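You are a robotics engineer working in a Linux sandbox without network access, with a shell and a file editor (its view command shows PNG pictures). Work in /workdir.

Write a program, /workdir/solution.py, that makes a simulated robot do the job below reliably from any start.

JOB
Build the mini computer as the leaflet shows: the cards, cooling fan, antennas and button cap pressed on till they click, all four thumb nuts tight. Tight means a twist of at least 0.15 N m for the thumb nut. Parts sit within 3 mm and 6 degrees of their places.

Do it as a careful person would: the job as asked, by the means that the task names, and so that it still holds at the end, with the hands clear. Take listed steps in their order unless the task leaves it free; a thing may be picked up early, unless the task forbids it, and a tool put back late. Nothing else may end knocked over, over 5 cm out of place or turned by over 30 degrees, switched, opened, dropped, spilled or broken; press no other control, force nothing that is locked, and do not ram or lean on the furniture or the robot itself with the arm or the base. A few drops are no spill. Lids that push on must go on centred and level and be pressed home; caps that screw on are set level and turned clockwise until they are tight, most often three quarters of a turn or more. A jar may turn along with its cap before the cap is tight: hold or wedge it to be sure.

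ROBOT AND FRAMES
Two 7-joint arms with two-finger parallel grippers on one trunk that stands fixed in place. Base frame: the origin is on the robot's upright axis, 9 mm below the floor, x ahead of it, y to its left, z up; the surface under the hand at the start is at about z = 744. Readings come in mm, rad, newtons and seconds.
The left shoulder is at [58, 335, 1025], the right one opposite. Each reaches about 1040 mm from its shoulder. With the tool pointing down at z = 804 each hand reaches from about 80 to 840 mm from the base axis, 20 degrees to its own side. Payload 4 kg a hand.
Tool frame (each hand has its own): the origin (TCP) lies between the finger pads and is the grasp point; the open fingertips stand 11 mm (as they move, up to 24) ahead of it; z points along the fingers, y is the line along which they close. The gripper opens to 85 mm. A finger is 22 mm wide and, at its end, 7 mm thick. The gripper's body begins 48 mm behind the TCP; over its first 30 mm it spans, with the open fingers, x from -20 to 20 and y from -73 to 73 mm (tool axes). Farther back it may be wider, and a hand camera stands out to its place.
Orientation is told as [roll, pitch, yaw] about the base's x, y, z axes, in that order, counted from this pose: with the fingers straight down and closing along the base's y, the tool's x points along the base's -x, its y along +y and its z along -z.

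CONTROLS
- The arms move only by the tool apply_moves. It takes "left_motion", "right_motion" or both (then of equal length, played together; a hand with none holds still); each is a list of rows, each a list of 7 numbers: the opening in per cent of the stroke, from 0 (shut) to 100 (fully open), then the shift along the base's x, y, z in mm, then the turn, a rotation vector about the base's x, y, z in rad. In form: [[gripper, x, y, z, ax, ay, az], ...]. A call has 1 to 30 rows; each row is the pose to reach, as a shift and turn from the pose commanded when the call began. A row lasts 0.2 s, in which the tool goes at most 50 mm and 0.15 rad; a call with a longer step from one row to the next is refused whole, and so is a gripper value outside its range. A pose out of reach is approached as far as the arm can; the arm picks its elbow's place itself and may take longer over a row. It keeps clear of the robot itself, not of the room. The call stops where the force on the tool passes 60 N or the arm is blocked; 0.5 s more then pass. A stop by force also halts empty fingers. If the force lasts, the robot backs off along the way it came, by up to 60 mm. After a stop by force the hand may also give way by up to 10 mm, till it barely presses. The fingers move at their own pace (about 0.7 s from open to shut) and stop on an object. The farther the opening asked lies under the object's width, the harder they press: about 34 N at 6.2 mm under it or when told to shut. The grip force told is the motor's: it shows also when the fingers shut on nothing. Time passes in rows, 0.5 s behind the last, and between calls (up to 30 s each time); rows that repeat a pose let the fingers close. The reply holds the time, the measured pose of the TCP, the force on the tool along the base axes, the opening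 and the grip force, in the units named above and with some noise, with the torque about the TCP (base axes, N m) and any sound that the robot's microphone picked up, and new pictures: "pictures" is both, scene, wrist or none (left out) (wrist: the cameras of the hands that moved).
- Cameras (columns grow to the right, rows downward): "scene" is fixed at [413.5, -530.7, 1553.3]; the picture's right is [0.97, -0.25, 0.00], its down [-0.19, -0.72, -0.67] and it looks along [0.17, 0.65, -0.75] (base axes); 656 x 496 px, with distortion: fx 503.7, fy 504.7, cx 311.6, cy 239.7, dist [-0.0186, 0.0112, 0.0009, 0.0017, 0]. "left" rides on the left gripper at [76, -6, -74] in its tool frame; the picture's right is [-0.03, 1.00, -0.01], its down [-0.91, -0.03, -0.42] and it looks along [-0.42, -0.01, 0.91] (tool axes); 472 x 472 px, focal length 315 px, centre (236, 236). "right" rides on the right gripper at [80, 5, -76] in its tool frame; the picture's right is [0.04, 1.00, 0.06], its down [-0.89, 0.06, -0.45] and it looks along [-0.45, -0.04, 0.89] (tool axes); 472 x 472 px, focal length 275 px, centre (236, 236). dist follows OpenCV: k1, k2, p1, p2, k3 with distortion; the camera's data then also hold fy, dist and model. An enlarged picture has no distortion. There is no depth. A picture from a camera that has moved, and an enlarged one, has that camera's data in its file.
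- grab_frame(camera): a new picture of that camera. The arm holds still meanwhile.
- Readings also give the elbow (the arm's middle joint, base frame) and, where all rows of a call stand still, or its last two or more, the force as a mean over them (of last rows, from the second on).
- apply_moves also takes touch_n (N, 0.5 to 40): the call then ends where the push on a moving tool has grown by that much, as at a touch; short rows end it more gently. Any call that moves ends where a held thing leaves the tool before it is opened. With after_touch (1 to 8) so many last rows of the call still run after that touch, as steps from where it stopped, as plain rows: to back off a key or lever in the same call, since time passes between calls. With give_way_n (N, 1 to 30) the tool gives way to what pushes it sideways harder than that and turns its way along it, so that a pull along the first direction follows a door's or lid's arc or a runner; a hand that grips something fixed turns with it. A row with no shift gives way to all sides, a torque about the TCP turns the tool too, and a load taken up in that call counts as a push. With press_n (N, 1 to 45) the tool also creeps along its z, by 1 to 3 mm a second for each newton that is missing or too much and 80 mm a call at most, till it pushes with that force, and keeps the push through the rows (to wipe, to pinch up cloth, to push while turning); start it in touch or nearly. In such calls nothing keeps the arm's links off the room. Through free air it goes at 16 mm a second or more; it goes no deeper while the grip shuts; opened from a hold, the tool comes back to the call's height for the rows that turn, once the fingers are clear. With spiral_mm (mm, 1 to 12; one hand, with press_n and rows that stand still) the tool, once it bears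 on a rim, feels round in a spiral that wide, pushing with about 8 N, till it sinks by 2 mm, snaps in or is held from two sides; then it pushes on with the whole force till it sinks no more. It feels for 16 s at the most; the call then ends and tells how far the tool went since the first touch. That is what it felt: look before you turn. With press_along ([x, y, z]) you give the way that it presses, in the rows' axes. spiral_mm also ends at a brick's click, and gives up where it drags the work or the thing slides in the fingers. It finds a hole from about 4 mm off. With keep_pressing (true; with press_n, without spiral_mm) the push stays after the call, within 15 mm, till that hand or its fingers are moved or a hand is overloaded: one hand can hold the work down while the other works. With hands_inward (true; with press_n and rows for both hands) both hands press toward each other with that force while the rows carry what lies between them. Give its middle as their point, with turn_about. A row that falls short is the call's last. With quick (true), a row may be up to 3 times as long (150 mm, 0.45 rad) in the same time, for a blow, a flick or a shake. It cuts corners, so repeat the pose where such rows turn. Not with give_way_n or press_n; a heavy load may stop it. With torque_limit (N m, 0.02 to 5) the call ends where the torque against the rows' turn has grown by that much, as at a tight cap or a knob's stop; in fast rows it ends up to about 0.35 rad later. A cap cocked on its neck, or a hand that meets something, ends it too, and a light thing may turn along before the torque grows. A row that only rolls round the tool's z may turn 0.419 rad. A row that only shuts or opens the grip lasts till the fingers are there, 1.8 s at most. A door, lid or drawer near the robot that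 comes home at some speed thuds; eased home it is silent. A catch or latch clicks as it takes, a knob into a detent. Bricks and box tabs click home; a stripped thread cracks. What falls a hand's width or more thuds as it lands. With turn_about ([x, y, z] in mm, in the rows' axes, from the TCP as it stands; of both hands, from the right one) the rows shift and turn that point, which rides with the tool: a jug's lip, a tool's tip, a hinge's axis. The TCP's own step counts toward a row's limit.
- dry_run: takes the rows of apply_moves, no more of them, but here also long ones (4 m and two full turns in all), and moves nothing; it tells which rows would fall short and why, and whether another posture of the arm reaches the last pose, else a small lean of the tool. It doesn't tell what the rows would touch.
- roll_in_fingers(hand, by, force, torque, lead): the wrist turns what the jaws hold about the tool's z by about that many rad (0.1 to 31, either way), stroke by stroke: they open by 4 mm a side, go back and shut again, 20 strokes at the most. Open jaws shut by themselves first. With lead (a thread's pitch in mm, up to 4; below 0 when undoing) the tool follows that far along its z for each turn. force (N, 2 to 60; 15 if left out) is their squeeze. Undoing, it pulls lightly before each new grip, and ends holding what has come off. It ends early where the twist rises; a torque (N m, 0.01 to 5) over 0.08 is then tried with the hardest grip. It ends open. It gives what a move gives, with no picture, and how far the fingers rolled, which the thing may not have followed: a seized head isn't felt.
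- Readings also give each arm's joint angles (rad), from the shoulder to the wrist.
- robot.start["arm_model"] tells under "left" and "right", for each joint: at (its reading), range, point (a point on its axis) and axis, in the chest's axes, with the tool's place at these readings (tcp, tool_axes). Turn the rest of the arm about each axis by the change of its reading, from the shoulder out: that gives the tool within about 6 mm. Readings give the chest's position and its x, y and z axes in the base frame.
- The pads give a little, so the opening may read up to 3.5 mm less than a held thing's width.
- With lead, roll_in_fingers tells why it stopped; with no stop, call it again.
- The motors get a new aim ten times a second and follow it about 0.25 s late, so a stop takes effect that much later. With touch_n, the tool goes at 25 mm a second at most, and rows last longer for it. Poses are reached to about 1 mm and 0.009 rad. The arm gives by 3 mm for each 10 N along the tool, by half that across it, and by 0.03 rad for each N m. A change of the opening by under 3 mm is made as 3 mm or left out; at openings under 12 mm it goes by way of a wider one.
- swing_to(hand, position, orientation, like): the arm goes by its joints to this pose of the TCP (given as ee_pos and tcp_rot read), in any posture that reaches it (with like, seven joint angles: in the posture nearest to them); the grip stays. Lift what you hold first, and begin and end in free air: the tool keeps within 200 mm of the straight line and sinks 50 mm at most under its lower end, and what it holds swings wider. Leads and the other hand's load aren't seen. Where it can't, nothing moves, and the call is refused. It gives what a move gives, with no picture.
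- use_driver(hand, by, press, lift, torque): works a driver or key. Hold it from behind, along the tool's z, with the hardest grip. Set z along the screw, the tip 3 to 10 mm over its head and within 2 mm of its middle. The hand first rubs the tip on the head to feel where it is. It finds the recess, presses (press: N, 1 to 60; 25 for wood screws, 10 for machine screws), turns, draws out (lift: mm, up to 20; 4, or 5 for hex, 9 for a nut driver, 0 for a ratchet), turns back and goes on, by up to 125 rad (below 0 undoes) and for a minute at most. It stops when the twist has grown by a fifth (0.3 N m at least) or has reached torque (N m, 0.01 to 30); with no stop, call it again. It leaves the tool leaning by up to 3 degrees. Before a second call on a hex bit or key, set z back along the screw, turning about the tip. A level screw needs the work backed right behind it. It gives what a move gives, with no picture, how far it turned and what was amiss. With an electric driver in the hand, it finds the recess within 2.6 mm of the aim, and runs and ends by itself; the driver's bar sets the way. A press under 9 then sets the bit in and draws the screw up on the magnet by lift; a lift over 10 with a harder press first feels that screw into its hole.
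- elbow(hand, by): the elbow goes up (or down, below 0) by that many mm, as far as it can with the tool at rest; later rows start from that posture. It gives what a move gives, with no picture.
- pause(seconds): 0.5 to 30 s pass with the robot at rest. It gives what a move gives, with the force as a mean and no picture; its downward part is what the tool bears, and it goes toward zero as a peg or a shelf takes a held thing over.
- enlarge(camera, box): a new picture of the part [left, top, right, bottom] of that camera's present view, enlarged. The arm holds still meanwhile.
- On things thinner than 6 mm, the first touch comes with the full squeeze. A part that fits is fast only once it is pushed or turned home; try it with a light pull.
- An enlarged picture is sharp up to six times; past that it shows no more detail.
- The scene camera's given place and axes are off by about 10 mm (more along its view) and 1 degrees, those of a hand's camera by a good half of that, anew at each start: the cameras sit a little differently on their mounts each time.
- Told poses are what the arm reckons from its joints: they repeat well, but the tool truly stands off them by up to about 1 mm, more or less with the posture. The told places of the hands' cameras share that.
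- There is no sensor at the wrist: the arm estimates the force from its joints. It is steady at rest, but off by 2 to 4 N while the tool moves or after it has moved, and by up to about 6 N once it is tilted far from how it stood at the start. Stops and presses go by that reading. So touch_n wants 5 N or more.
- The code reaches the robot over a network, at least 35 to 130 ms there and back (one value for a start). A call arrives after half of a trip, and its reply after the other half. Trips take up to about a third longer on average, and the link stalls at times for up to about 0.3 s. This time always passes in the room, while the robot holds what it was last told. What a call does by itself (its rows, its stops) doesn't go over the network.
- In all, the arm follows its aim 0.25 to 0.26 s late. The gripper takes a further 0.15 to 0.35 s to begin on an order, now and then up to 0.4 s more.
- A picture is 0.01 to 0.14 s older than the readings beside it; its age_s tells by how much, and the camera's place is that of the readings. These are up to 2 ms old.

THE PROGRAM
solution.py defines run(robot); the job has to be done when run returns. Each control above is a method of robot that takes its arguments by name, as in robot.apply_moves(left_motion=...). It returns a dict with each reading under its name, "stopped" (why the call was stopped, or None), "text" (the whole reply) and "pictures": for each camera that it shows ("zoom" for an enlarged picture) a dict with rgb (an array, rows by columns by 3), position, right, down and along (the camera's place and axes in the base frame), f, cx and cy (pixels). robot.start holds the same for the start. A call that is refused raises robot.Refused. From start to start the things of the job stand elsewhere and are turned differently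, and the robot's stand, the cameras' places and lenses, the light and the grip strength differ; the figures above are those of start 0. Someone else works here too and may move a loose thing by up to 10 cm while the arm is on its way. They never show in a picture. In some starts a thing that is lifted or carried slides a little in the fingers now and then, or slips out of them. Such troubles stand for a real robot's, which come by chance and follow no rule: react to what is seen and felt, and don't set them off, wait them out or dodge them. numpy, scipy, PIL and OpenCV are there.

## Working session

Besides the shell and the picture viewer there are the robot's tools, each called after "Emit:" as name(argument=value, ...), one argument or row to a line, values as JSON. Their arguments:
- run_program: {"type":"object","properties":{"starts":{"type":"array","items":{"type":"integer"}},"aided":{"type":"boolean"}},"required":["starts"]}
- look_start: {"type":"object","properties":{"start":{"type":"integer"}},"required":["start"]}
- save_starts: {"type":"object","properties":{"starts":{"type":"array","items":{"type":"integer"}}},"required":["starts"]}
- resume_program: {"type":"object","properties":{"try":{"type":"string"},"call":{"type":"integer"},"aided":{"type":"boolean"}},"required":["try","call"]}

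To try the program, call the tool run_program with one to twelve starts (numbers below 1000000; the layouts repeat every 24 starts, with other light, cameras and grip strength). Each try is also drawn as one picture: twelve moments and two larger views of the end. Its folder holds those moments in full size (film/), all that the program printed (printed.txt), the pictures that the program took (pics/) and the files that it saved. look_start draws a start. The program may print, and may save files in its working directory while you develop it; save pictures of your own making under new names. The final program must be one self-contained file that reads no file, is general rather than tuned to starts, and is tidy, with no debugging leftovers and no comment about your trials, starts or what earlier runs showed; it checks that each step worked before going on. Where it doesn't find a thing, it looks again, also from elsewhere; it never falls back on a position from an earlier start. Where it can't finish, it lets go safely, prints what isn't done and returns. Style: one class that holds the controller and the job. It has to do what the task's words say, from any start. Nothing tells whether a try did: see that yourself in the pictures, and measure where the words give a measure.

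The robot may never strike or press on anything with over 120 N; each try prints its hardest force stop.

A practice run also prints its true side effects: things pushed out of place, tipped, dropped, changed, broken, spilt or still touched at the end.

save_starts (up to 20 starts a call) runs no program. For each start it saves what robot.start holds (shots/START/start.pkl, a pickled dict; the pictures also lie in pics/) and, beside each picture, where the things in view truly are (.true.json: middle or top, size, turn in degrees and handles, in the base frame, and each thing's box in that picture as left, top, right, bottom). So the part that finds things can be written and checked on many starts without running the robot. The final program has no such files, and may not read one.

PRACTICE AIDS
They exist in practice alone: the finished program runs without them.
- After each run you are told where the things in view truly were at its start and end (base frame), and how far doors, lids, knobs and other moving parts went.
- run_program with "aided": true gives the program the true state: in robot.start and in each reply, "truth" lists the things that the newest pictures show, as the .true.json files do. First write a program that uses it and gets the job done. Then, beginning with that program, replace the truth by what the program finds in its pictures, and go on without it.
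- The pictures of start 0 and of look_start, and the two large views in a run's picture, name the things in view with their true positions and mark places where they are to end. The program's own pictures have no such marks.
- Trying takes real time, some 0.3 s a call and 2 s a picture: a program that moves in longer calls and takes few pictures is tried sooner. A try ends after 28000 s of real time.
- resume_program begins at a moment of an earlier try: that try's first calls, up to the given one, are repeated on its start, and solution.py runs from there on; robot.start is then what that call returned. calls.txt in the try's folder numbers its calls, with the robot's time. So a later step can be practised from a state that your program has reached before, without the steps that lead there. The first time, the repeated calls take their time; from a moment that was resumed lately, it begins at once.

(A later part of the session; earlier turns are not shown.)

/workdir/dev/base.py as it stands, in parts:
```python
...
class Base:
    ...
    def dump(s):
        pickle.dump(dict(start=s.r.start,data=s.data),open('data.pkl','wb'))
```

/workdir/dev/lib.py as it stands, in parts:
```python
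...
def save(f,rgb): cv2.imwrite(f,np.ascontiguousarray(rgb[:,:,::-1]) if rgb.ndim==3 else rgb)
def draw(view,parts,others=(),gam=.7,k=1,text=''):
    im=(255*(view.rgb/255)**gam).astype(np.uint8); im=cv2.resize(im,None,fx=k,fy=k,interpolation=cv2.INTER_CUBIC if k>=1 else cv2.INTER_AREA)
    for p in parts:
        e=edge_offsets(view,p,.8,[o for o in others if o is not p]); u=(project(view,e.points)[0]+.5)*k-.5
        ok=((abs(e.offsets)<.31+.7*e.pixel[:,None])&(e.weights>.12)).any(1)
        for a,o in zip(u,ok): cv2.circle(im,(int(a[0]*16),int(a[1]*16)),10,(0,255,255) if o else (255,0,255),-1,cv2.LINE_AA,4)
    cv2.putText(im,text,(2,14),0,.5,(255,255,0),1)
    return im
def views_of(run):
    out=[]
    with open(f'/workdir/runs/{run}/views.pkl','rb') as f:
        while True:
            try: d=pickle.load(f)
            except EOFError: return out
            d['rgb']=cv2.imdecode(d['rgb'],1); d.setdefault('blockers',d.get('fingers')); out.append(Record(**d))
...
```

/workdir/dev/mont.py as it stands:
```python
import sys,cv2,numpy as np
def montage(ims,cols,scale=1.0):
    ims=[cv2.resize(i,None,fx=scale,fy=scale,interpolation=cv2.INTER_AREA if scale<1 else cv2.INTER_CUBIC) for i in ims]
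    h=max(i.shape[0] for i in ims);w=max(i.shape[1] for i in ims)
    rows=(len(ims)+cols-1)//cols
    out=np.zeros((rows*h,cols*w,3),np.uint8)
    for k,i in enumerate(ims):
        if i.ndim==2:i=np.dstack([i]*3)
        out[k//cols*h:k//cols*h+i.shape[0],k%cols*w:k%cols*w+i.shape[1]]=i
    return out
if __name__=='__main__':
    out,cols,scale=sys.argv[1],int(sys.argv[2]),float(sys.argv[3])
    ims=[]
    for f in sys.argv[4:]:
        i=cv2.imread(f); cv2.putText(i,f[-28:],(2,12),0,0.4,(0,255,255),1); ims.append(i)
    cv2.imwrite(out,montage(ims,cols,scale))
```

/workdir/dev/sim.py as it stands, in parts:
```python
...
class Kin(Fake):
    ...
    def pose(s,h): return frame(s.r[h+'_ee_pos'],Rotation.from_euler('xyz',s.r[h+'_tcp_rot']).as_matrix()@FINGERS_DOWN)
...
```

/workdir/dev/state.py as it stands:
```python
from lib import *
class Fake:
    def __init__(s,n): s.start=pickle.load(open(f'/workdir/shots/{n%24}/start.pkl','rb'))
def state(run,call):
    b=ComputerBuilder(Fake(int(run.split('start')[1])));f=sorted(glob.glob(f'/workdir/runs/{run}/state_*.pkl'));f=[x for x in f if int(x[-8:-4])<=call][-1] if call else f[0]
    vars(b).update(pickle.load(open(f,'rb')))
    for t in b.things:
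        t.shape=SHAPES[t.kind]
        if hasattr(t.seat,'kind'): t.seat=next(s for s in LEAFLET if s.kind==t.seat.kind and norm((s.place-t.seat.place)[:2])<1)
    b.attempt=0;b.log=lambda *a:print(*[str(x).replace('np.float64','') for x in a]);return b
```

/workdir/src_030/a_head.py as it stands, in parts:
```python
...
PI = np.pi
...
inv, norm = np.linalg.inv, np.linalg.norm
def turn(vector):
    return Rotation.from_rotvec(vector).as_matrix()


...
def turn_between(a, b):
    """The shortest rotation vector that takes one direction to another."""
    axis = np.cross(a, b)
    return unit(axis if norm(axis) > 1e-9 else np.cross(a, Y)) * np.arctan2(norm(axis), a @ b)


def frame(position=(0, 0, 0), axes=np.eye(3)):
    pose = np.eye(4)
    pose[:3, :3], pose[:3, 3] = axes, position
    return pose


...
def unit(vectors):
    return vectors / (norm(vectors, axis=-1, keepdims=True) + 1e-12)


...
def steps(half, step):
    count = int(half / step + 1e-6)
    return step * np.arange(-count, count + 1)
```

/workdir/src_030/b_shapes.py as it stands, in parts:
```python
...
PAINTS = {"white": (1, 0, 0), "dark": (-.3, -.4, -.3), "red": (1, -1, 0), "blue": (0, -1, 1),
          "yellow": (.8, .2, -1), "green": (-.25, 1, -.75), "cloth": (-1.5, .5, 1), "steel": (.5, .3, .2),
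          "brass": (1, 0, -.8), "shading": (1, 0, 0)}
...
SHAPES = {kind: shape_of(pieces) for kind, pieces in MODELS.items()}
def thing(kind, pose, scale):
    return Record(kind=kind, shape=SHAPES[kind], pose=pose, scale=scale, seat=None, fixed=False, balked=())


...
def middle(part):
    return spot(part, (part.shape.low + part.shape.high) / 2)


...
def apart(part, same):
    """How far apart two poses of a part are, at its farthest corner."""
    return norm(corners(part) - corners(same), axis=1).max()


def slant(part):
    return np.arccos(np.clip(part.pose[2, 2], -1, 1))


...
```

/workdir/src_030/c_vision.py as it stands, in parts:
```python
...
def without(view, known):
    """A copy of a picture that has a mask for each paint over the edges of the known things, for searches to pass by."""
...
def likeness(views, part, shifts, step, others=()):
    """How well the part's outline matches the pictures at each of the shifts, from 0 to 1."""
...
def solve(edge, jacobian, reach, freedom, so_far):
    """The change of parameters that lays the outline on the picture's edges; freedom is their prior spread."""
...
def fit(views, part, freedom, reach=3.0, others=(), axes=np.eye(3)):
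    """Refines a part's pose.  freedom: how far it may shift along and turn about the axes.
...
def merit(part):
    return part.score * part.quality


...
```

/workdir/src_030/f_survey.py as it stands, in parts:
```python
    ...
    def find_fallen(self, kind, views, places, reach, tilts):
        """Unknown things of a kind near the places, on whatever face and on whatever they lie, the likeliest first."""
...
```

View /workdir/view/a.png

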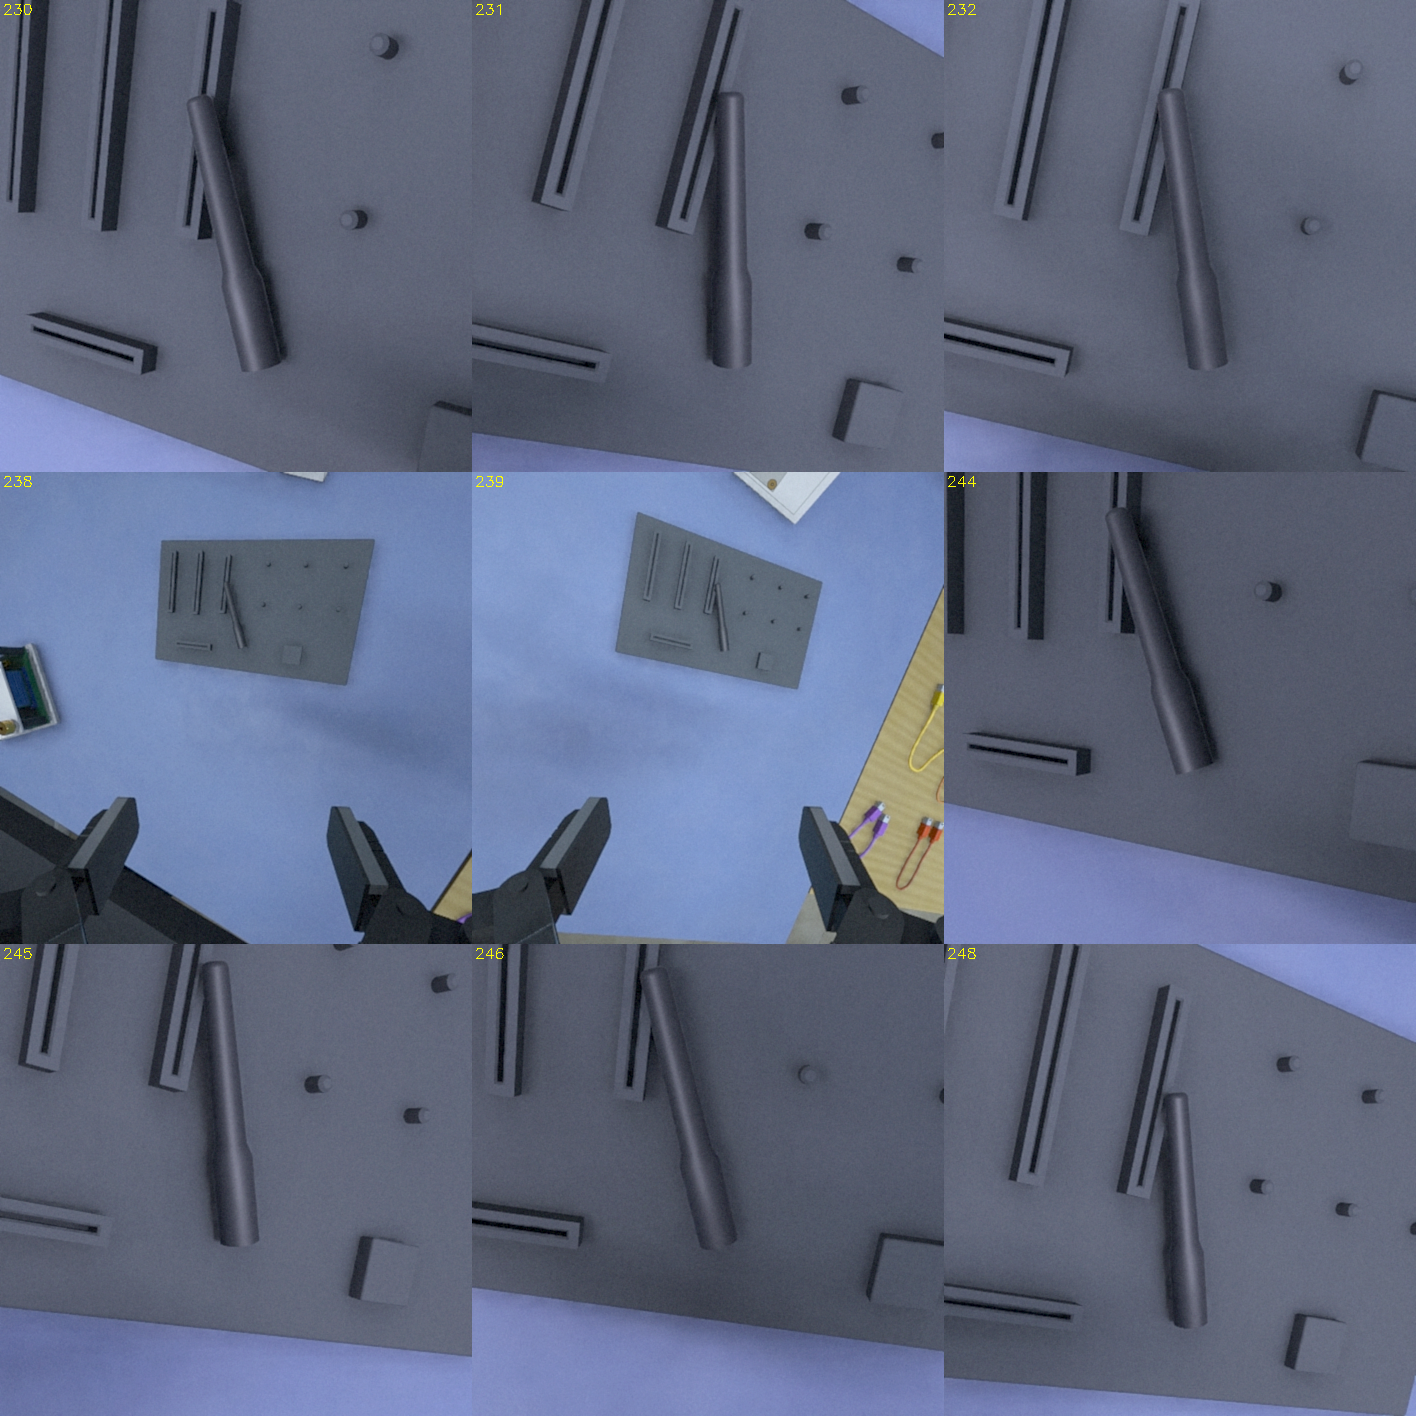

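```bash
cd /workdir; cat src/c_vision.py; grep -n "antenna\|TRAY_HOLDERS =" -A1 src/b_shapes.py | cut -c1-220
```

```text
# ---------------------------------------------------------------- fitting models to pictures

def project(view, points):
    """Array columns and rows of points in a picture, and their depths."""
    local = (points - view.pose[:3, 3]) @ view.pose[:3, :3]
    depth = np.maximum(local[..., 2], 1.0)
    return local[..., :2] * (view.f / depth)[..., None] + view.centre - 0.5, depth


def in_picture(view, pixels, margin=3):
    return ((pixels > margin) & (pixels < np.array(view.rgb.shape[1::-1]) - 1 - margin)).all(-1)


def crossings(part, points, eye):
    """For each point and each piece of the part: does the piece lie between the point and the eye?"""
    back = inv(part.pose)
    local = at(back, points) / part.scale
    ray = (at(back, eye) / part.scale - local + 1e-9)[:, None]
    start, half = local[:, None] - part.shape.centres, part.shape.halves
    a, b = (-half - start) / ray, (half - start) / ray
    enter, leave = np.maximum(np.minimum(a, b).max(2), 0), np.minimum(np.maximum(a, b).min(2), 1)
    nearest = np.clip(-dot(start[..., :2], ray[..., :2]) / dot(ray[..., :2], ray[..., :2]), enter, leave)
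    beside = norm(start[..., :2] + nearest[..., None] * ray[..., :2], axis=2) > half[:, 0]
    return (enter < leave) & ~(beside & part.shape.rounds)


def hidden(view, points, others):
    eye = view.pose[:3, 3]
    covered = np.zeros(len(points), bool)
    rays = unit(points - eye)
    for other in others:
        near = norm(np.cross(rays, middle(other) - eye), axis=1) < radius(other)
        if near.any():
            covered[near] |= crossings(other, points[near], eye).any(1)
    return covered


def outline(view, part, others=(), margin=3, rough=False):
    """The part's edges that the picture should show: places, directions, outward normals, paints."""
    edges, axes, eye = part.shape.edges, part.pose[:3, :3].T, view.pose[:3, 3]
    points = spot(part, edges[:, :3])
    along, a, b, sort = edges[:, 3:6] @ axes, edges[:, 6:9] @ axes, edges[:, 9:12] @ axes, edges[:, 12]
    sight = unit(eye - points)
    out = unit(np.cross(along, sight))
    out[dot(out, np.where(sort[:, None] == MARKING, b, a + b)) < 0] *= -1
    points = points + out * edges[:, 13:14] * part.scale
    seen = np.select([sort == CORNER, sort == MARKING], [dot(a, sight) * dot(b, sight) < 0, dot(a, sight) > 0.25], True)
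    seen &= (abs(dot(along, sight)) < 0.97) & in_picture(view, project(view, points)[0], margin)
    index = np.flatnonzero(seen & (rough | (edges[:, 14] != SHADING)))
    beside = points[index] + 0.3 * (out[index] + sight[index])
    own = crossings(part, beside, eye) & (np.arange(len(part.shape.centres)) != edges[index, 15:16])
    index = index[~own.any(1) & ~hidden(view, beside + sight[index], others)]
    return Record(points=points[index], along=along[index], out=out[index], paint=edges[index, 14].astype(int),
                  pixel=project(view, points[index])[1] / view.f)


def blocked(view):
    """A coarse mask of where the fingers, and what they hold, are in the way."""
    if "mask" not in view.cache:
        rows, columns = np.mgrid[2:view.rgb.shape[0]:4, 2:view.rgb.shape[1]:4]
        rays = np.c_[(np.c_[columns.ravel(), rows.ravel()] - view.centre) / view.f, np.ones(rows.size)]
        view.cache["mask"] = hidden(view, at(view.pose, 500 * rays), view.blockers).reshape(rows.shape)
    return view.cache["mask"]


def without(view, known):
    """A copy of a picture that has a mask for each paint over the edges of the known things, for searches to pass by."""
    edge = joined([outline(view, part, [other for other in known if other is not part]) for part in known])
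    dashes = (project(view, edge.points[:, None] + edge.along[:, None] * [[-5], [5]])[0] // 4).astype(np.int32)
    return posed(view, view.pose, cache={
        paint: cv2.polylines(blocked(view).astype(np.uint8), dashes[edge.paint == paint], False, 1, 3)
        for paint in set(edge.paint)})


def slopes(view, paint, shrink):
    """Directions in which a paint fades, in the picture shrunk by a factor; weak ones are shorter than 1."""
    if (paint, shrink) not in view.cache:
        rows, columns = (side // shrink for side in view.rgb.shape[:2])
        small, mask = (cv2.resize(image.astype(np.float32), (columns, rows), interpolation=cv2.INTER_AREA)
                       for image in (view.rgb[:rows * shrink, :columns * shrink], view.cache.get(paint, blocked(view))))
        level = np.log(cv2.GaussianBlur(small, (0, 0), 0.8) + 10) @ MIXES[paint]
        slope = 1e-6 - np.dstack([cv2.Sobel(level, -1, 1, 0), cv2.Sobel(level, -1, 0, 1)]) / 8
        slope *= (mask < 0.3)[..., None] / (norm(slope, axis=2, keepdims=True) + 0.04)
        view.cache[paint, shrink] = np.pad(slope, ((1, 1), (1, 1), (0, 0)))
    return view.cache[paint, shrink]


def likeness(views, part, shifts, step, others=()):
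    """How well the part's outline matches the pictures at each of the shifts, from 0 to 1."""
    total, count, most = np.zeros(len(shifts)), np.zeros(len(shifts)), 16
    for view in views:
        pixel, depth = project(view, middle(part))
        slack = abs(shifts).max() + radius(part)
        if depth < 40 or not in_picture(view, pixel, -slack * view.f / depth):
            continue
        edge = outline(view, part, others, margin=-np.inf, rough=True)
        shrink = int(np.clip(round(step * view.f / depth), 1, 24))
        keep = np.arange(0, len(edge.points), 1 + len(edge.points) // 160)
        most = max(most, len(keep))
        for paint in np.unique(edge.paint[keep]):
            some = keep[edge.paint[keep] == paint]
            points, field = edge.points[some], slopes(view, paint, shrink)
            normals = unit((edge.out[some] @ view.pose[:3, :3])[:, :2]).astype(np.float32)
            local = ((points - view.pose[:3, 3]) @ view.pose[:3, :3]).astype(np.float32).T[:, :, None] \
                + (shifts @ view.pose[:3, :3]).astype(np.float32).T[:, None]
            zoom = float(view.f / shrink) / np.maximum(local[2], 1)
            column, row = (np.clip(local[k] * zoom + float(view.centre[k] / shrink + 1), 0, field.shape[1 - k] - 1)
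                           .astype(np.int32) for k in (0, 1))
            slope = field.reshape(-1, 2).take(row * field.shape[1] + column, axis=0)
            match = slope[..., 0] * normals[:, :1] + slope[..., 1] * normals[:, 1:]
            total += (match ** 2 if paint == STEEL else np.maximum(match, 0) ** 2).sum(0)
            count += (match != 0).sum(0)
    return total / np.maximum(count, 0.7 * most)


def matches(views, part, reach, step, swing=0.0, others=(), axes=np.eye(3), count=1):
    """The best separate matches among shifts along the first two axes and turns about the third."""
    shifts = np.array(list(product(steps(reach, step), repeat=2))) @ axes[:2]
    poses = [moved(part.pose, twist=angle * axes[2], about=middle(part))
             for angle in steps(swing, 1.5 * step / radius(part))]
    scores = np.array([likeness(views, posed(part, pose), shifts, step, others) for pose in poses])
    found = []
    for _ in range(count):
        angle, shift = np.unravel_index(scores.argmax(), scores.shape)
        found.append(posed(part, moved(poses[angle], shifts[shift]), score=scores.max()))
        scores[:, norm(shifts - shifts[shift], axis=1) < 5 * step] = 0
    return found


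def search(views, part, reach, step, swing=0.0, others=(), axes=np.eye(3)):
    """The best match near the part's pose, narrowed down to about a millimetre."""
    while True:
        part = matches(views, part, reach, step, swing, others, axes)[0]
        if step < 1.6:
            return part
        reach, step, swing = 1.3 * step, step / 2.5, min(swing, 2 * step / radius(part))


def edge_offsets(view, part, reach, others):
    """Adds to the outline where the picture has edges near it (mm outward) and how much each looks the part."""
    edge = outline(view, part, [*view.blockers, *others], margin=6)
    if not len(edge.points):
        edge.offsets = edge.weights = np.zeros((0, 4))
        return edge
    pitch = np.maximum(0.8 * edge.pixel, reach / 16)[:, None]
    across = (pitch * np.arange(-19, 20))[:, :, None, None] * edge.out[:, None, None]
    along = (pitch * np.arange(-2, 3) * 1.2)[:, None, :, None] * edge.along[:, None, None]
    pixels = project(view, edge.points[:, None, None] + across + along)[0].reshape(len(pitch), -1, 2)
    colours = cv2.remap(view.rgb, pixels.astype(np.float32), None, cv2.INTER_LINEAR, borderMode=cv2.BORDER_REPLICATE)
    colours = colours.reshape(len(pitch), 39, 5, 3).mean(2)
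    slope = norm(colours[:, 2:] - colours[:, :-2], axis=2)
    before, here, after = slope[:, :-2], slope[:, 1:-1], slope[:, 2:]
    logs = np.log(colours + 10)
    fall = logs[:, :-4] - logs[:, 4:]
    contrast = np.where(edge.paint[:, None] == STEEL, abs(fall).mean(2), dot(fall, MIXES[edge.paint][:, None]))
    offsets = pitch * (np.arange(-17, 18) + 0.5 * (after - before) / np.maximum(2 * here - before - after, 1e-6))
    peak = (here >= before) & (here > after) & (here > 3) & (abs(offsets) < np.maximum(reach, 3 * pitch))
    weights = peak * np.clip((contrast - 0.04) / (abs(contrast) + 0.15), 0, 1)
    best = np.argsort(-weights, axis=1)[:, :4]
    edge.weights = np.take_along_axis(weights, best, 1)
    edge.offsets = np.where(edge.weights > 0, np.take_along_axis(offsets, best, 1), 1e3)
    return edge


def joined(edges):
    return Record(**{key: np.concatenate([vars(edge)[key] for edge in edges]) for key in vars(edges[0])})


def solve(edge, jacobian, reach, freedom, so_far):
    """The change of parameters that lays the outline on the picture's edges; freedom is their prior spread."""
    noise = 0.08 + 0.35 * edge.pixel
    prior = 1 / np.maximum(freedom, 1e-7) ** 2
    change = np.zeros(len(freedom))
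    for width in reach * 0.6 * 0.72 ** np.arange(9):
        misses = edge.offsets - (jacobian @ change)[:, None]
        belief = edge.weights * np.exp(-0.5 * (misses / np.maximum(width, 1.5 * noise)[:, None]) ** 2)
        belief /= belief.sum(1, keepdims=True) + 0.1
        trust = 0.15 / noise ** 2
        normal = (jacobian.T * (trust * belief.sum(1))) @ jacobian + np.diag(prior)
        pull = jacobian.T @ (trust * dot(belief, misses)) - prior * (so_far + change)
        change += np.linalg.solve(normal, pull)
    misses = edge.offsets - (jacobian @ change)[:, None]
    edge.found = ((abs(misses) < 0.15 + 2 * noise[:, None]) & (edge.weights > 0.12)).any(1)
    edge.miss = np.take_along_axis(misses, abs(misses).argmin(1)[:, None], 1)[:, 0]  #DEV
    edge.normal = normal  #DEV
    return change


def fit(views, part, freedom, reach=3.0, others=(), axes=np.eye(3)):
    """Refines a part's pose.  freedom: how far it may shift along and turn about the axes.

    The result's quality is the share of its outline that the pictures confirm."""
    freedom, so_far = np.asarray(freedom, float), np.zeros(6)
    for width in (reach, max(reach / 2.5, 1.0), 0.8):
        edge = joined([edge_offsets(view, part, width, others) for view in views])
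        lever = np.cross(edge.points - middle(part), edge.out)
        change = solve(edge, np.c_[edge.out @ axes.T, lever @ axes.T], width, freedom, so_far)
        so_far += change
        part = posed(part, moved(part.pose, change[:3] @ axes, change[3:] @ axes, middle(part)))
    part.quality = edge.found.sum() / max(len(edge.found), 14)
    part.edge = edge  #DEV
    return part


def at_best_depth(views, part, depths, others=()):
    """The part, shifted toward the first picture's camera by the distance at which all pictures agree best."""
    shifts = np.outer(depths, unit(views[0].pose[:3, 3] - middle(part)))
    scores = likeness(views, part, shifts, depths[1] - depths[0], others)
    return posed(part, moved(part.pose, shifts[scores.argmax()]), score=scores.max())


def merit(part):
    return part.score * part.quality


def measure(views, part, others):
    """A part's pose from close pictures taken from two sides.  It is held to stand level unless it plainly doesn't."""
    swing = 0.08 * (part.kind in FOLDS or slant(part) > 0.3)
    starts = [search(views, part, 6, 1.5, swing, others),
              at_best_depth(views, search(views[:1], part, 9, 1.5, swing, others), steps(12, 1.0), others)]
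    free = fit(views, max(starts, key=lambda start: start.score), (3, 3, 3, .06, .06, swing), 2.5, others)
    level = posed(free, moved(free.pose, twist=turn_between(free.pose[:3, 2], Z), about=middle(free)))
    level = fit(views, level, (3, 3, 3, 0, 0, swing), 1.5, others)
    measure.info = (slant(free) * 57.3, free.quality, level.quality)  #DEV
    return level if slant(free) < 0.2 and level.quality > free.quality - 0.08 else free


def is_overturned(views, part, others):
    """Whether the face that should show a part's blades or hole is plain, or the plain one shows them."""
    if part.kind not in MARKED_FACES:
        return False
    (height, half, plain), votes = MARKED_FACES[part.kind], 0
    for view, (pose, sign) in product(views, ((part.pose, -1), (overturned(part), 1))):
        face = spot(posed(part, pose), list(product(steps(half, 1), steps(half, 1), [height])))
        pixels, depths = project(view, face)
        if unit(face.mean(0) - middle(part)) @ unit(view.pose[:3, 3] - middle(part)) > 0.4 \
                and in_picture(view, pixels).all() and not hidden(view, face, [*view.blockers, *others]).any():
            shrink = 1 + int(0.6 * view.f / depths.mean())
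            columns, rows = (pixels // shrink + 1).astype(int).T
            edginess = (slopes(view, STEEL, shrink)[rows, columns] ** 2).sum(1).mean()
            is_overturned.info = [*getattr(is_overturned, "info", [])[-2:], round(float(sign * edginess), 2)]  #DEV
            votes += sign * (edginess - plain)
    return votes > 0


def sighting(view, part):
    """A plate as one picture shows it, whatever the error of the camera's mount."""
    if not in_picture(view, project(view, middle(part))[0], 20):
        return posed(part, part.pose, score=0.0, quality=0.0)
    sight = view.pose[:3, 3] - middle(part)
    starts = [matches([view], posed(part, moved(part.pose, share * sight)), 30, 5, 0.1)[0] for share in steps(0.12, 0.04)]
    start = at_best_depth([view], search([view], max(starts, key=lambda start: start.score), 5, 2.5, 0.04), steps(12, 2))
    return max((fit([view], posed(start, pose), (8, 8, 30, .02, .02, .05), 5) for pose in (start.pose, part.pose)), key=merit)


def fit_freely(views, part, step, tilt, others=()):
    """Fits a part that may lie at any slant up to tilt, starting from a pose that is right to about a step."""
    slants = [moved(part.pose, twist=(a, b, 0), about=middle(part)) for a, b in product(steps(tilt, 0.25), repeat=2)]
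    part = max((matches(views, posed(part, pose), step, step / 2, step / radius(part), others)[0] for pose in slants),
               key=lambda found: found.score * (1 - 0.1 * norm(turn_of(found.pose @ inv(part.pose)))))
    for reach in (step, step / 2):
        part = fit(views, part, (3, 3, 4, .15, .15, .1), reach, others)
    part.score = likeness(views, part, np.zeros((1, 3)), 1.0, others)[0] * plainness(views, part, others)
    return part


def plainness(views, part, others):
    """1 if at least half of a part's outline is in plain view, and less if the other things hide more of it."""
    shown, whole = (sum(len(outline(view, part, hiding).points) for view in views) for hiding in (others, ()))
    return min(1, 2 * shown / (whole + 1))


def doubt(view, part, others, points):
    """How uncertain, in mm, a fit to this picture would leave the level position of points on the part."""
    edge = outline(view, part, [*view.blockers, *others], margin=8)
    rows = np.c_[edge.out[:, :2], np.cross(edge.points - middle(part), edge.out)[:, 2]] / edge.pixel[:, None]
    covariance = inv(rows.T @ rows + np.diag([0.01, 0.01, 100]))
    levers = [np.c_[np.eye(2), np.cross(Z, point - middle(part))[:2]] for point in points]
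    return max(np.trace(lever @ covariance @ lever.T) for lever in levers) ** 0.5


def adjust(views, parts, corrections):
    """Finds the errors of the cameras' mounts, the level that the parts lie on, their poses and their common scale.

    Returns how many sightings agree with the result, for the camera that has fewer of them."""
    sightings = []
    for view, (number, part) in product(views, enumerate(parts)):
        seen = sighting(view, part)
        if seen.quality > 0.55:
            edge = edge_offsets(view, seen, 0.8, ())
            edge.offsets += dot(edge.points - view.pose[:3, 3], edge.out)[:, None]
            sightings.append((view, number, edge, at(inv(seen.pose), edge.points) / seen.scale,
                              edge.out @ view.pose[:3, :3]))
    if not sightings:
        return 0
    freedom = np.array([6, 6, 8, .012, .012, .012] * 2 + [20, 0.05] + [30, 30, 0.1] * len(parts))
    for reach in (40, 15, 5, 3):
        edges, rows = [], []
        for view, number, edge, model, sides in sightings:
            camera, part = view.told @ corrections[view.hand], parts[number]
            local, out = at(inv(camera), spot(part, model)), sides @ camera[:3, :3].T
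            lever = spot(part, model) - part.pose[:3, 3]
            edges.append(Record(offsets=edge.offsets - dot(local, sides)[:, None], weights=edge.weights,
                                pixel=edge.pixel + 0.6))
            rows.append(np.zeros((len(model), len(freedom))))
            first = 6 * list(corrections).index(view.hand)
            rows[-1][:, first:first + 6] = -np.c_[sides, np.cross(local, sides)]
            rows[-1][:, 12:14] = np.c_[out[:, 2], dot(lever, out)]
            rows[-1][:, 14 + 3 * number:17 + 3 * number] = np.c_[out[:, :2], np.cross(lever, out)[:, 2]]
        so_far = np.zeros(len(freedom))
        so_far[:12] = np.ravel([(c[:3, 3], turn_of(c)) for c in corrections.values()])
        edge = joined(edges)
        change = solve(edge, np.concatenate(rows), reach, freedom, so_far)
        for hand, error in zip(corrections, change[:12].reshape(2, 6)):
            corrections[hand] = corrections[hand] @ frame(error[:3], turn(error[3:]))
        for part, (x, y, yaw) in zip(parts, change[14:].reshape(-1, 3)):
            part.pose, part.scale = moved(part.pose, (x, y, change[12]), yaw * Z), part.scale * (1 + change[13])
    for view in views:
        view.pose = view.told @ corrections[view.hand]
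    adjust.info = (len(sightings), round(float(np.median(abs(edge.miss))), 2), round(float(edge.found.mean()), 2))  #DEV
    shares = [found.mean() for found in np.split(edge.found, np.cumsum([len(row) for row in rows[:-1]]))]
    return min(sum(share > 0.7 for share, (view, *_) in zip(shares, sightings) if view.hand == hand) for hand in corrections)

29:TRAY_HOLDERS = [(-104, 25, 8.3, 76), (-67, 25, 8.3, 76), (-30, 25, 8.3, 68), (-68, -52.5, 52, 8.3), (64, -50, 22, 22)]
30-
--
69:    "antenna": [rod("dark", 0, 0, 12.1, 0, 27, 0.4), rod("dark", 0, 0, 9, 32, 50, form="shaft"),
70-                rod("dark", 0, 0, 8.3, 50, 68, form="shaft"), rod("dark", 0, 0, 7.65, 68, 80.3, 2.2)],
--
86:         "memory stick": 2, "storage card": 1, "network card": 1, "processor": 1, "spacer": 4, "antenna": 2,
87-         "thumb nut": 4, "button cap": 1}
```

```bash
cd /workdir; sed -n 1,75p src/b_shapes.py; cat dev/t_hunt.py
```

```text
# ---------------------------------------------------------------- models of the things

# A paint is the mix of log(red, green, blue) that is larger inside an outline than outside.
PAINTS = {"white": (1, 0, 0), "dark": (-.3, -.4, -.3), "red": (1, -1, 0), "blue": (0, -1, 1),
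          "yellow": (.8, .2, -1), "green": (-.25, 1, -.75), "cloth": (-1.5, .5, 1), "steel": (.5, .3, .2),
          "brass": (1, 0, -.8), "shading": (1, 0, 0)}
MIXES = np.array(list(PAINTS.values()), np.float32)
STEEL = list(PAINTS).index("steel")  # mirrors the room, so it may be lighter or darker
SHADING = list(PAINTS).index("shading")  # on a rounded edge; good enough to find a thing by, but not to measure it
CORNER, MARKING, FLANK = range(3)  # the sorts of edges; a flank is where a round side turns out of sight


def block(paint, x, y, length, width, z0, z1, fillet=0.0, form="box"):
    """One piece of a model.  Without thickness it is a marking; without paint it is only an obstacle."""
    return Record(paint=paint, centre=np.array([x, y, (z0 + z1) / 2]), fillet=fillet, form=form,
                  half=np.array([length, width, z1 - z0]) / 2)


def rod(paint, x, y, diameter, z0, z1, fillet=0.0, form="rod"):
    return block(paint, x, y, diameter, diameter, z0, z1, fillet, form)


POSTS = [(74 * i, 59 * j) for i, j in SIGNS]
STUDS = [(-35, 56), (35, 56)]
STEM = (40, -30)
SOCKET = -12
TRAY_HEIGHT = 8
TRAY_HOLDERS = [(-104, 25, 8.3, 76), (-67, 25, 8.3, 76), (-30, 25, 8.3, 68), (-68, -52.5, 52, 8.3), (64, -50, 22, 22)]


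def card(paint, length):
    return [block("green", 0, 0, 1.6, length, 0, 30), block(paint, 0, 0, 4.8, length - 4.1, 9, 31.2, 0.4),
            *(block("brass", x, 0, 0, length - 2, 0.6, 5.3) for x in (-0.9, 0.9)),
            *(block(paint, x, 0, 0, length - 4.1, 9, 31.2) for x in (-0.9, 0.9))]


def posts():
    return [piece for x, y in POSTS for piece in (
        rod(None, x, y, 11, 12, 17), rod("steel", x, y, 5.7, 17, 79, form="shaft"), rod("steel", x, y, 3.9, 81.2, 81.2))]


MODELS = {
    "base plate": [block("white", 0, 0, 172, 142, 0, 12.5, 3.5), block("shading", 0, 0, 169, 139, 12.5, 12.5)] + posts(),
    "posts": posts(),
    "main board": [block(None, 0, 0, 164, 134, 0, 1.8), block("green", 0, 0, 164, 134, 1.8, 1.8),
                   block("red", 37, 0, 8.3, 76, 1.8, 8.4), block("red", 61, 0, 8.3, 76, 1.8, 8.4),
                   block("blue", -64, 0, 8.3, 68, 1.8, 8.4), block("yellow", SOCKET, -51, 52, 8.3, 1.8, 8.4),
                   block("dark", SOCKET, 0, 41, 41, 1.8, 5.3), block("steel", SOCKET, 56, 51.5, 21.5, 1.8, 20)]
    + [rod("green", x, y, 7.4, 1.8, 1.8, form="hole") for x, y in POSTS]
    + [block(None, 39, y, 23.5, 5.5, 1.8, 10) for y in (-56, 56)]
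    + [block("dark", SOCKET + 27.2 * i, 21 * j, 3.4, 6, 1.8, 13.2) for i, j in SIGNS]
    + [block("dark", SOCKET + 21 * i, 27.2 * j, 6, 3.4, 1.8, 13.2) for i, j in SIGNS],
    "top plate": [block(None, 0, 0, 172, 142, 0, 3), block("white", 0, 0, 172, 142, 3, 3),
                  block(None, SOCKET, 0, 50, 54, 3, 19), rod("dark", *STEM, 5.7, 3, 9.1)]
    + [rod("white", x, y, 7.2, 3, 3, form="hole") for x, y in POSTS]
    + [rod("yellow", x, y, 5.6, 3, 11) for x, y in STUDS]
    + [block("dark", SOCKET, 5.7 * (k - 3.5), 39.9, 2.26, 19.1, 19.1) for k in range(8)],
    "processor": [block("green", 0, 0, 34, 34, 0, 2), block(None, 0, 0, 31.4, 31.4, 2, 5),
                  block("steel", 0, 0, 29.8, 29.8, 5, 5)],
    "memory stick": card("red", 68),
    "storage card": card("blue", 60),
    "network card": card("yellow", 44),
    "heat sink": [block("yellow", 0, 0, 50, 50, 0, 20)] + [rod(None, 20 * i, 20 * j, 3.4, 20, 26) for i, j in SIGNS],
    "cooling fan": [block("dark", 0, 0, 49.8, 49.8, 0, 12)]
    + [rod("dark", 20 * i, 20 * j, 4.65, 12.1, 12.1) for i, j in SIGNS],
    "spacer": [rod("dark", 0, 0, 14, 0, 46)] + [rod("dark", 0, 0, 7, z, z) for z in (-0.1, 46.1)],
    "thumb nut": [rod("yellow", 0, 0, 22.15, 0, 11.9)] + [rod("dark", 0, 0, 6.6, z, z) for z in (-0.1, 12)],
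    "antenna": [rod("dark", 0, 0, 12.1, 0, 27, 0.4), rod("dark", 0, 0, 9, 32, 50, form="shaft"),
                rod("dark", 0, 0, 8.3, 50, 68, form="shaft"), rod("dark", 0, 0, 7.65, 68, 80.3, 2.2)],
    "button cap": [rod("green", 0, 0, 17.9, 0, 11.8, 0.6), rod("dark", 0, 0, 6.6, -0.1, -0.1)],
    "tray": [block("dark", 0, 0, 260, 154, 0, TRAY_HEIGHT, 1)]
    + [block(None, *holder, TRAY_HEIGHT, 15.5) for holder in TRAY_HOLDERS]
    + [rod(None, x, y, 4.5, TRAY_HEIGHT, 16) for x, y in product((20, 63, 107), (5, 50))],
    "leaflet": [block("white", 143, 0, 286, 400, 0, 0), block(None, 146, 0, 300, 414, -100, 0)],
# replays the find_fallen calls of runs
from state import *
from multiprocessing import Pool
def jobs(run):
    V=views_of(run);last=-1
    for l in open(f'/workdir/runs/{run}/log.txt'):
        m=re.match(r'\[(\d+) v(\d+)\] (.*)',l);n=int(m[2]);k=[k for k in STOCK if m[3].startswith(k+' [')]
        if k and re.search(sys.argv[1],f'{k[0]} {n}'): yield run,int(m[1]),k[0],V[last+1:n+1] if n>last else V[n-2:n+1],n
        if 'gone' not in l and 'tight' not in l and 'apply' not in l and 'short' not in l: last=n
def work(j):
    run,call,kind,vs,n=j;b=state(run,call);b.log=lambda *a:0;b.things=[thing(*t) for t in vs[-1].things];t0=time.time()
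    close=abs(vs[0].f-b.focal[vs[0].hand])>1
    A=0;B=0
    for v in vs:
        d=unit(v.pose[:3,:3]@np.r_[(np.array([236,236 if close else 236-.15*v.f])-v.centre)/v.f,1]);P=np.eye(3)-np.outer(d,d);A=A+P;B=B+P@v.pose[:3,3]
    pt=np.linalg.solve(A+1e-4*np.outer(Z,Z),B+1e-4*Z*b.table_z)
    if close: F=b.find_fallen(kind,vs,[pt],25,steps(PI,PI/8))
    else:
        reach=16*np.clip(radius(thing(kind,None,b.scale))/9,3,10);F=b.find_fallen(kind,vs,tiles(b.table if len(vs)>4 else thing('surroundings',frame(pt),1.),1.9*reach),reach,steps(PI,PI if kind=='processor' else PI/2))
    T=[t for v in vs for t in v.truth or [] if t['name']==kind]
    s=f"{run[9:]} v{n} {kind[:6]} {'C' if close else 'W'}{len(vs)} {time.time()-t0:.0f}s "
    G=[]
    for p in F:
        if all(apart(p,q)>6 and (norm(middle(p)-middle(q))>3 or abs(slant(p)-slant(q))>.2) for q in G): G.append(p)
    for p in G[:3]:
        t=min(T,key=lambda t:norm(middle(p)-t['centre'])) if T else None
        s+=f"| {merit(p):.2f} t{slant(p)*57.3:.0f}"+(f"/{t['tilt']:.0f} e{norm(middle(p)-t['centre']):.0f} " if t else ' ')
    return s
J=[j for r in sys.argv[2:] for j in jobs(r)]
for s in Pool(2).imap(work,J): print(s)
```

```bash
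cd /workdir/dev; timeout 560 python3 -u t_hunt.py 'antenna' $(cd ../runs; ls -d 033_* 027_* 2>/dev/null | grep -v 271) 2>&1 | cut -c1-170 | head -30;  timeout 200 python3 -u t_hunt.py 'antenna 2(29|32|40|46|49)' 033_start271 | cut -c1-170; python3 - <<'E'
from state import *
V=views_of('033_start271')
for i in (230,232,245):
    print([t for t in V[i].truth if t['name']=='antenna'])
E
```

```text
14 v253 antenn W3 10s | 0.79 t0 | 0.25 t176 | 0.21 t89 
14 v256 antenn C3 8s | 0.80 t0 | 0.46 t5 | 0.21 t177 
15 v123 antenn W3 8s | 0.68 t0 | 0.67 t0 | 0.24 t176 
15 v126 antenn C3 7s | 0.74 t0 | 0.69 t1 | 0.37 t3 
15 v129 antenn W3 9s | 0.67 t0 | 0.24 t176 | 0.13 t89 
15 v132 antenn C3 8s | 0.73 t0 | 0.68 t0 | 0.30 t3 
15 v536 antenn W3 8s | 0.69 t94 | 0.24 t87 | 0.20 t90 
15 v539 antenn C3 8s | 0.62 t93 | 0.37 t93 | 0.28 t90 
15 v542 antenn W3 8s | 0.21 t89 | 0.21 t88 | 0.20 t89 
15 v545 antenn C3 8s | 0.01 t69 | 0.00 t45 
15 v548 antenn C3 8s | 0.05 t4 | 0.03 t87 | 0.02 t23 
15 v551 antenn C3 7s | 0.13 t90 | 0.12 t90 | 0.12 t90 
15 v554 antenn C3 8s | 0.13 t90 | 0.13 t91 | 0.12 t90 
18 v242 antenn W3 10s | 0.81 t0 | 0.21 t90 | 0.05 t27 
18 v245 antenn C3 9s | 0.81 t0 | 0.11 t92 | 0.08 t55 
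20 v232 antenn W3 9s | 0.56 t82 | 0.27 t95 | 0.27 t98 
20 v235 antenn C3 8s | 0.52 t83 | 0.30 t83 | 0.17 t99 
3 v240 antenn W3 10s | 0.80 t0 | 0.28 t93 | 0.27 t176 
3 v243 antenn C3 9s | 0.80 t0 | 0.10 t63 | 0.07 t122 
5 v188 antenn W3 10s | 0.65 t92 | 0.32 t87 | 0.21 t88 
5 v191 antenn C3 9s | 0.62 t93 | 0.18 t65 | 0.13 t84 
8 v532 antenn W3 9s | 0.42 t93 | 0.14 t83 | 0.12 t88 
8 v535 antenn C3 9s | 0.09 t80 | 0.05 t69 | 0.04 t114 
8 v538 antenn C3 9s | 0.04 t138 
8 v541 antenn C3 9s | 0.49 t92 | 0.16 t92 | 0.12 t114 
8 v555 antenn W3 10s | 0.40 t92 | 0.34 t90 | 0.24 t86 
8 v558 antenn C3 8s | 0.26 t93 | 0.24 t102 | 0.13 t83 
8 v561 antenn C3 8s | 0.10 t91 | 0.08 t91 | 0.02 t30 
8 v564 antenn C3 11s | 0.27 t89 | 0.17 t81 | 0.09 t155 
8 v567 antenn C3 8s | 0.13 t89 | 0.05 t45 | 0.02 t85 
271 v229 antenn W3 10s | 0.19 t91 | 0.15 t83 | 0.09 t93 
271 v232 antenn C3 9s | 0.39 t83 | 0.19 t86 | 0.17 t89 
271 v240 antenn W3 10s | 0.23 t92 | 0.21 t91 | 0.19 t90 
271 v246 antenn C3 9s | 0.33 t82 | 0.20 t84 | 0.06 t87 
271 v249 antenn C3 9s | 0.13 t70 | 0.11 t94 | 0.10 t84 
[]
[]
[]
```

```bash
cd /workdir/dev; cat > t_ant.py <<'E'
from state import *
import lib
run='033_start271';V=views_of(run);ims=[]
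for n,pt,call in ((232,(714,-127,753),807),(246,(675,-144,758),858)):
    vs=V[n-2:n+1];b=state(run,call);b.things=[thing(*t) for t in vs[-1].things];b.log=lambda *a:print(a)
    print(b.table_z,b.scale,[ (t['centre'],t.get('tilt'),t.get('turn')) for v in V[n-8:n+1] for t in v.truth or [] if 'antenna' in t['name']][-2:])
    F=b.find_fallen('antenna',vs,[np.array(pt,float)],25,steps(PI,PI/8))
    pickle.dump(F[0].pose,open(f'/tmp/ant{n}.pkl','wb'))
    ims+=[draw(v,F[:1]) for v in vs]
save('/workdir/view/a.png',np.vstack([np.hstack(ims[:3]),np.hstack(ims[3:])]))
E
timeout 500 python3 -u t_ant.py 2>&1 | cut -c1-300
```

```text
743.9338037977004 0.9596811454838303 []
('antenna', [([717.0, -133.0, 758.0], 85, np.float64(0.36), np.float64(0.51)), ([738.0, -115.0, 757.0], 98, np.float64(0.26), np.float64(0.37)), ([702.0, -129.0, 766.0], 102, np.float64(0.27), np.float64(0.35)), ([692.0, -146.0, 755.0], 88, np.float64(0.22), np.float64(0.34))])
743.9338037977004 0.9596811454838303 []
('antenna', [([693.0, -135.0, 759.0], 83, np.float64(0.36), np.float64(0.56)), ([693.0, -135.0, 759.0], 83, np.float64(0.21), np.float64(0.56)), ([693.0, -137.0, 760.0], 77, np.float64(0.21), np.float64(0.46)), ([669.0, -153.0, 762.0], 87, np.float64(0.16), np.float64(0.39))])
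```

View /workdir/view/a.png

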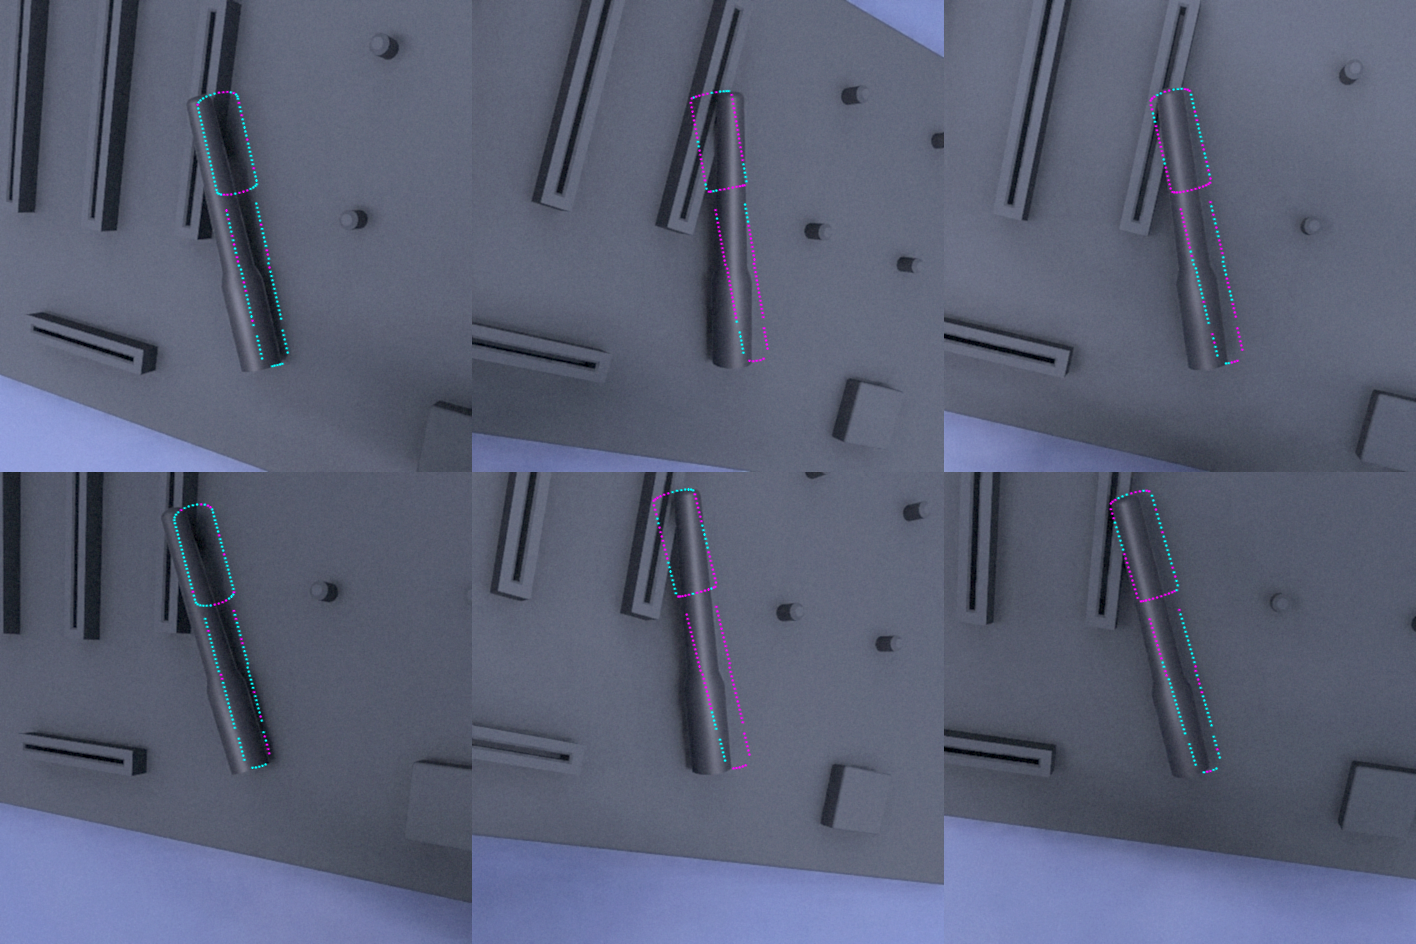

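```bash
cd /workdir/dev; cat > t_ant.py <<'E'
from state import *
import lib
run='033_start271';V=views_of(run);ims=[]
def tri(vs,px):
    A=0;B=0
    for v,p in zip(vs,px):
        d=unit(v.pose[:3,:3]@np.r_[(np.array(p)-v.centre)/v.f,1]);P=np.eye(3)-np.outer(d,d);A=A+P;B=B+P@v.pose[:3,3]
    return np.linalg.solve(A,B)
for n,call,a,t in ((232,807,[(261,367),(260,365),(264,365)],[(200,97),(259,93),(227,90)]),(246,858,[(250,767),(238,299),(246,301)],[(173,38),(215,19),(182,25)])):
    vs=V[n-2:n+1];b=state(run,call);b.things=[thing(*t) for t in vs[-1].things];b.log=lambda *a:print(a)
    A,T=tri(vs,a),tri(vs,t);print(A,T,norm(A-T))
    p=thing('antenna',frame(A,turn(turn_between(Z,T-A))),b.scale)
    for paint in ('dark','steel'):
        SHAPES['antenna'].edges[:,14]=list(PAINTS).index(paint)
        q=fit(vs,p,(1,1,1,.02,.02,.02),1,b.things)
        ws=[without(v,b.things) for v in vs]
        print(paint,middle(q),slant(q)*57.3,q.quality,[round(likeness(w,q,np.zeros((1,3)),s,b.things)[0],2) for w in (vs,ws) for s in (.3,.5,1,2,4.5)])
        F=b.find_fallen('antenna',vs,[middle(q)+(3,3,0)],25,steps(PI,PI/8));print([(round(apart(f,q),1),round(merit(f),2)) for f in F[:6]])
    ims+=[draw(v,[q]) for v in vs];pickle.dump(q.pose,open(f'/tmp/ant{n}.pkl','wb'))
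save('/workdir/view/a.png',np.vstack([np.hstack(ims[:3]),np.hstack(ims[3:])]))
E
timeout 500 python3 -u t_ant.py 2>&1 | sed 's/np.float64//g'| cut -c1-300; grep -n "def apart" -A32 ../src/b_shapes.py
```

```text
[ 680.781 -146.99   757.903] [ 749.557 -113.047  764.463] 76.97592876296413
dark [ 715.355 -129.693  761.515] 84.78249422622623 0.7565011820330969 [(0.35), (0.32), (0.23), (0.16), (0.24), (0.35), (0.32), (0.23), (0.16), (0.24)]
('antenna', [([717.0, -133.0, 756.0], 86, (0.38), (0.63)), ([717.0, -133.0, 758.0], 85, (0.36), (0.51)), ([746.0, -119.0, 757.0], 77, (0.35), (0.43)), ([719.0, -134.0, 760.0], 96, (0.21), (0.49))])
[((12.0), (0.24)), ((79.5), (0.19)), ((110.4), (0.15)), ((17.3), (0.1)), ((52.5), (0.04))]
steel [ 715.353 -129.748  761.315] 84.86490225975378 0.9054373522458629 [(0.43), (0.42), (0.37), (0.27), (0.35), (0.43), (0.42), (0.37), (0.27), (0.35)]
('antenna', [([714.0, -130.0, 754.0], 84, (0.44), (0.79)), ([717.0, -132.0, 759.0], 89, (0.47), (0.71)), ([717.0, -132.0, 758.0], 90, (0.46), (0.67)), ([717.0, -132.0, 759.0], 91, (0.47), (0.64))])
[((80.1), (0.35)), ((8.2), (0.33)), ((10.0), (0.31)), ((13.4), (0.3)), ((14.6), (0.25)), ((105.7), (0.23))]
[ 640.726 -164.948  815.297] [ 724.093 -112.834  763.995] 110.89524058376325
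dark [ 669.316 -147.981  796.47 ] 118.26090032964244 0.1182033096926714 [(0.06), (0.07), (0.06), (0.06), (0.09), (0.06), (0.07), (0.06), (0.06), (0.09)]
('antenna', [([693.0, -136.0, 759.0], 85, (0.38), (0.54)), ([693.0, -135.0, 759.0], 83, (0.22), (0.57)), ([672.0, -151.0, 762.0], 88, (0.27), (0.39)), ([692.0, -144.0, 771.0], 57, (0.15), (0.38))])
[((119.7), (0.2)), ((119.1), (0.12)), ((56.5), (0.1)), ((74.8), (0.06)), ((108.8), (0.02))]
steel [ 670.149 -146.533  797.245] 118.91046119295687 0.19339622641509435 [(0.08), (0.1), (0.1), (0.13), (0.15), (0.08), (0.1), (0.1), (0.13), (0.15)]
('antenna', [([697.0, -131.0, 758.0], 88, (0.42), (0.72)), ([679.0, -143.0, 757.0], 106, (0.42), (0.6)), ([695.0, -135.0, 761.0], 100, (0.41), (0.58)), ([700.0, -123.0, 767.0], 92, (0.37), (0.57))])
[((123.4), (0.3)), ((99.2), (0.25)), ((114.6), (0.24)), ((123.2), (0.21)), ((69.3), (0.13)), ((78.6), (0.1))]
192:def apart(part, same):
193-    """How far apart two poses of a part are, at its farthest corner."""
194-    return norm(corners(part) - corners(same), axis=1).max()
195-
196-
197-def slant(part):
198-    return np.arccos(np.clip(part.pose[2, 2], -1, 1))
199-
200-
201-def overturned(part):
202-    return moved(part.pose, twist=PI * part.pose[:3, 0], about=middle(part))
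203-
204-
205-def righted(part):
206-    """The part's pose, told with its upper end as its top if both ends are alike."""
207-    return overturned(part) if part.kind in ENDS_ALIKE and slant(part) > PI / 2 else part.pose
208-
209-
210-def tip_ahead(opening):
211-    """How far the fingertips stand ahead of the TCP."""
212-    return 24.4 - 0.00236 * (opening - 10) ** 2
213-
214-
215-def fingers(tool, opening):
216-    """The two fingers as a thing that hides what is behind it."""
217-    tip, side = tip_ahead(opening), opening / 2
218-    pieces = [piece for sign in (1, -1) for piece in (
219-        block(None, 0, sign * (side + 4), 23.5, 8.6, tip - 38, tip + .7),
220-        block(None, 0, sign * (side + 11), 17, 8, tip - 42, tip - 5),
221-        block(None, 0, sign * (side + 16), 32, 39, tip - 58, tip - 37),
222-        block(None, 0, sign * 40, 42, 80, -100, tip - 50))]
223-    shape = Record(low=np.array([-21, -80, -100]), high=np.array([21, 80, 25]), **solids_of(pieces))
224-    return Record(kind="fingers", shape=shape, pose=tool, scale=1.0)
```

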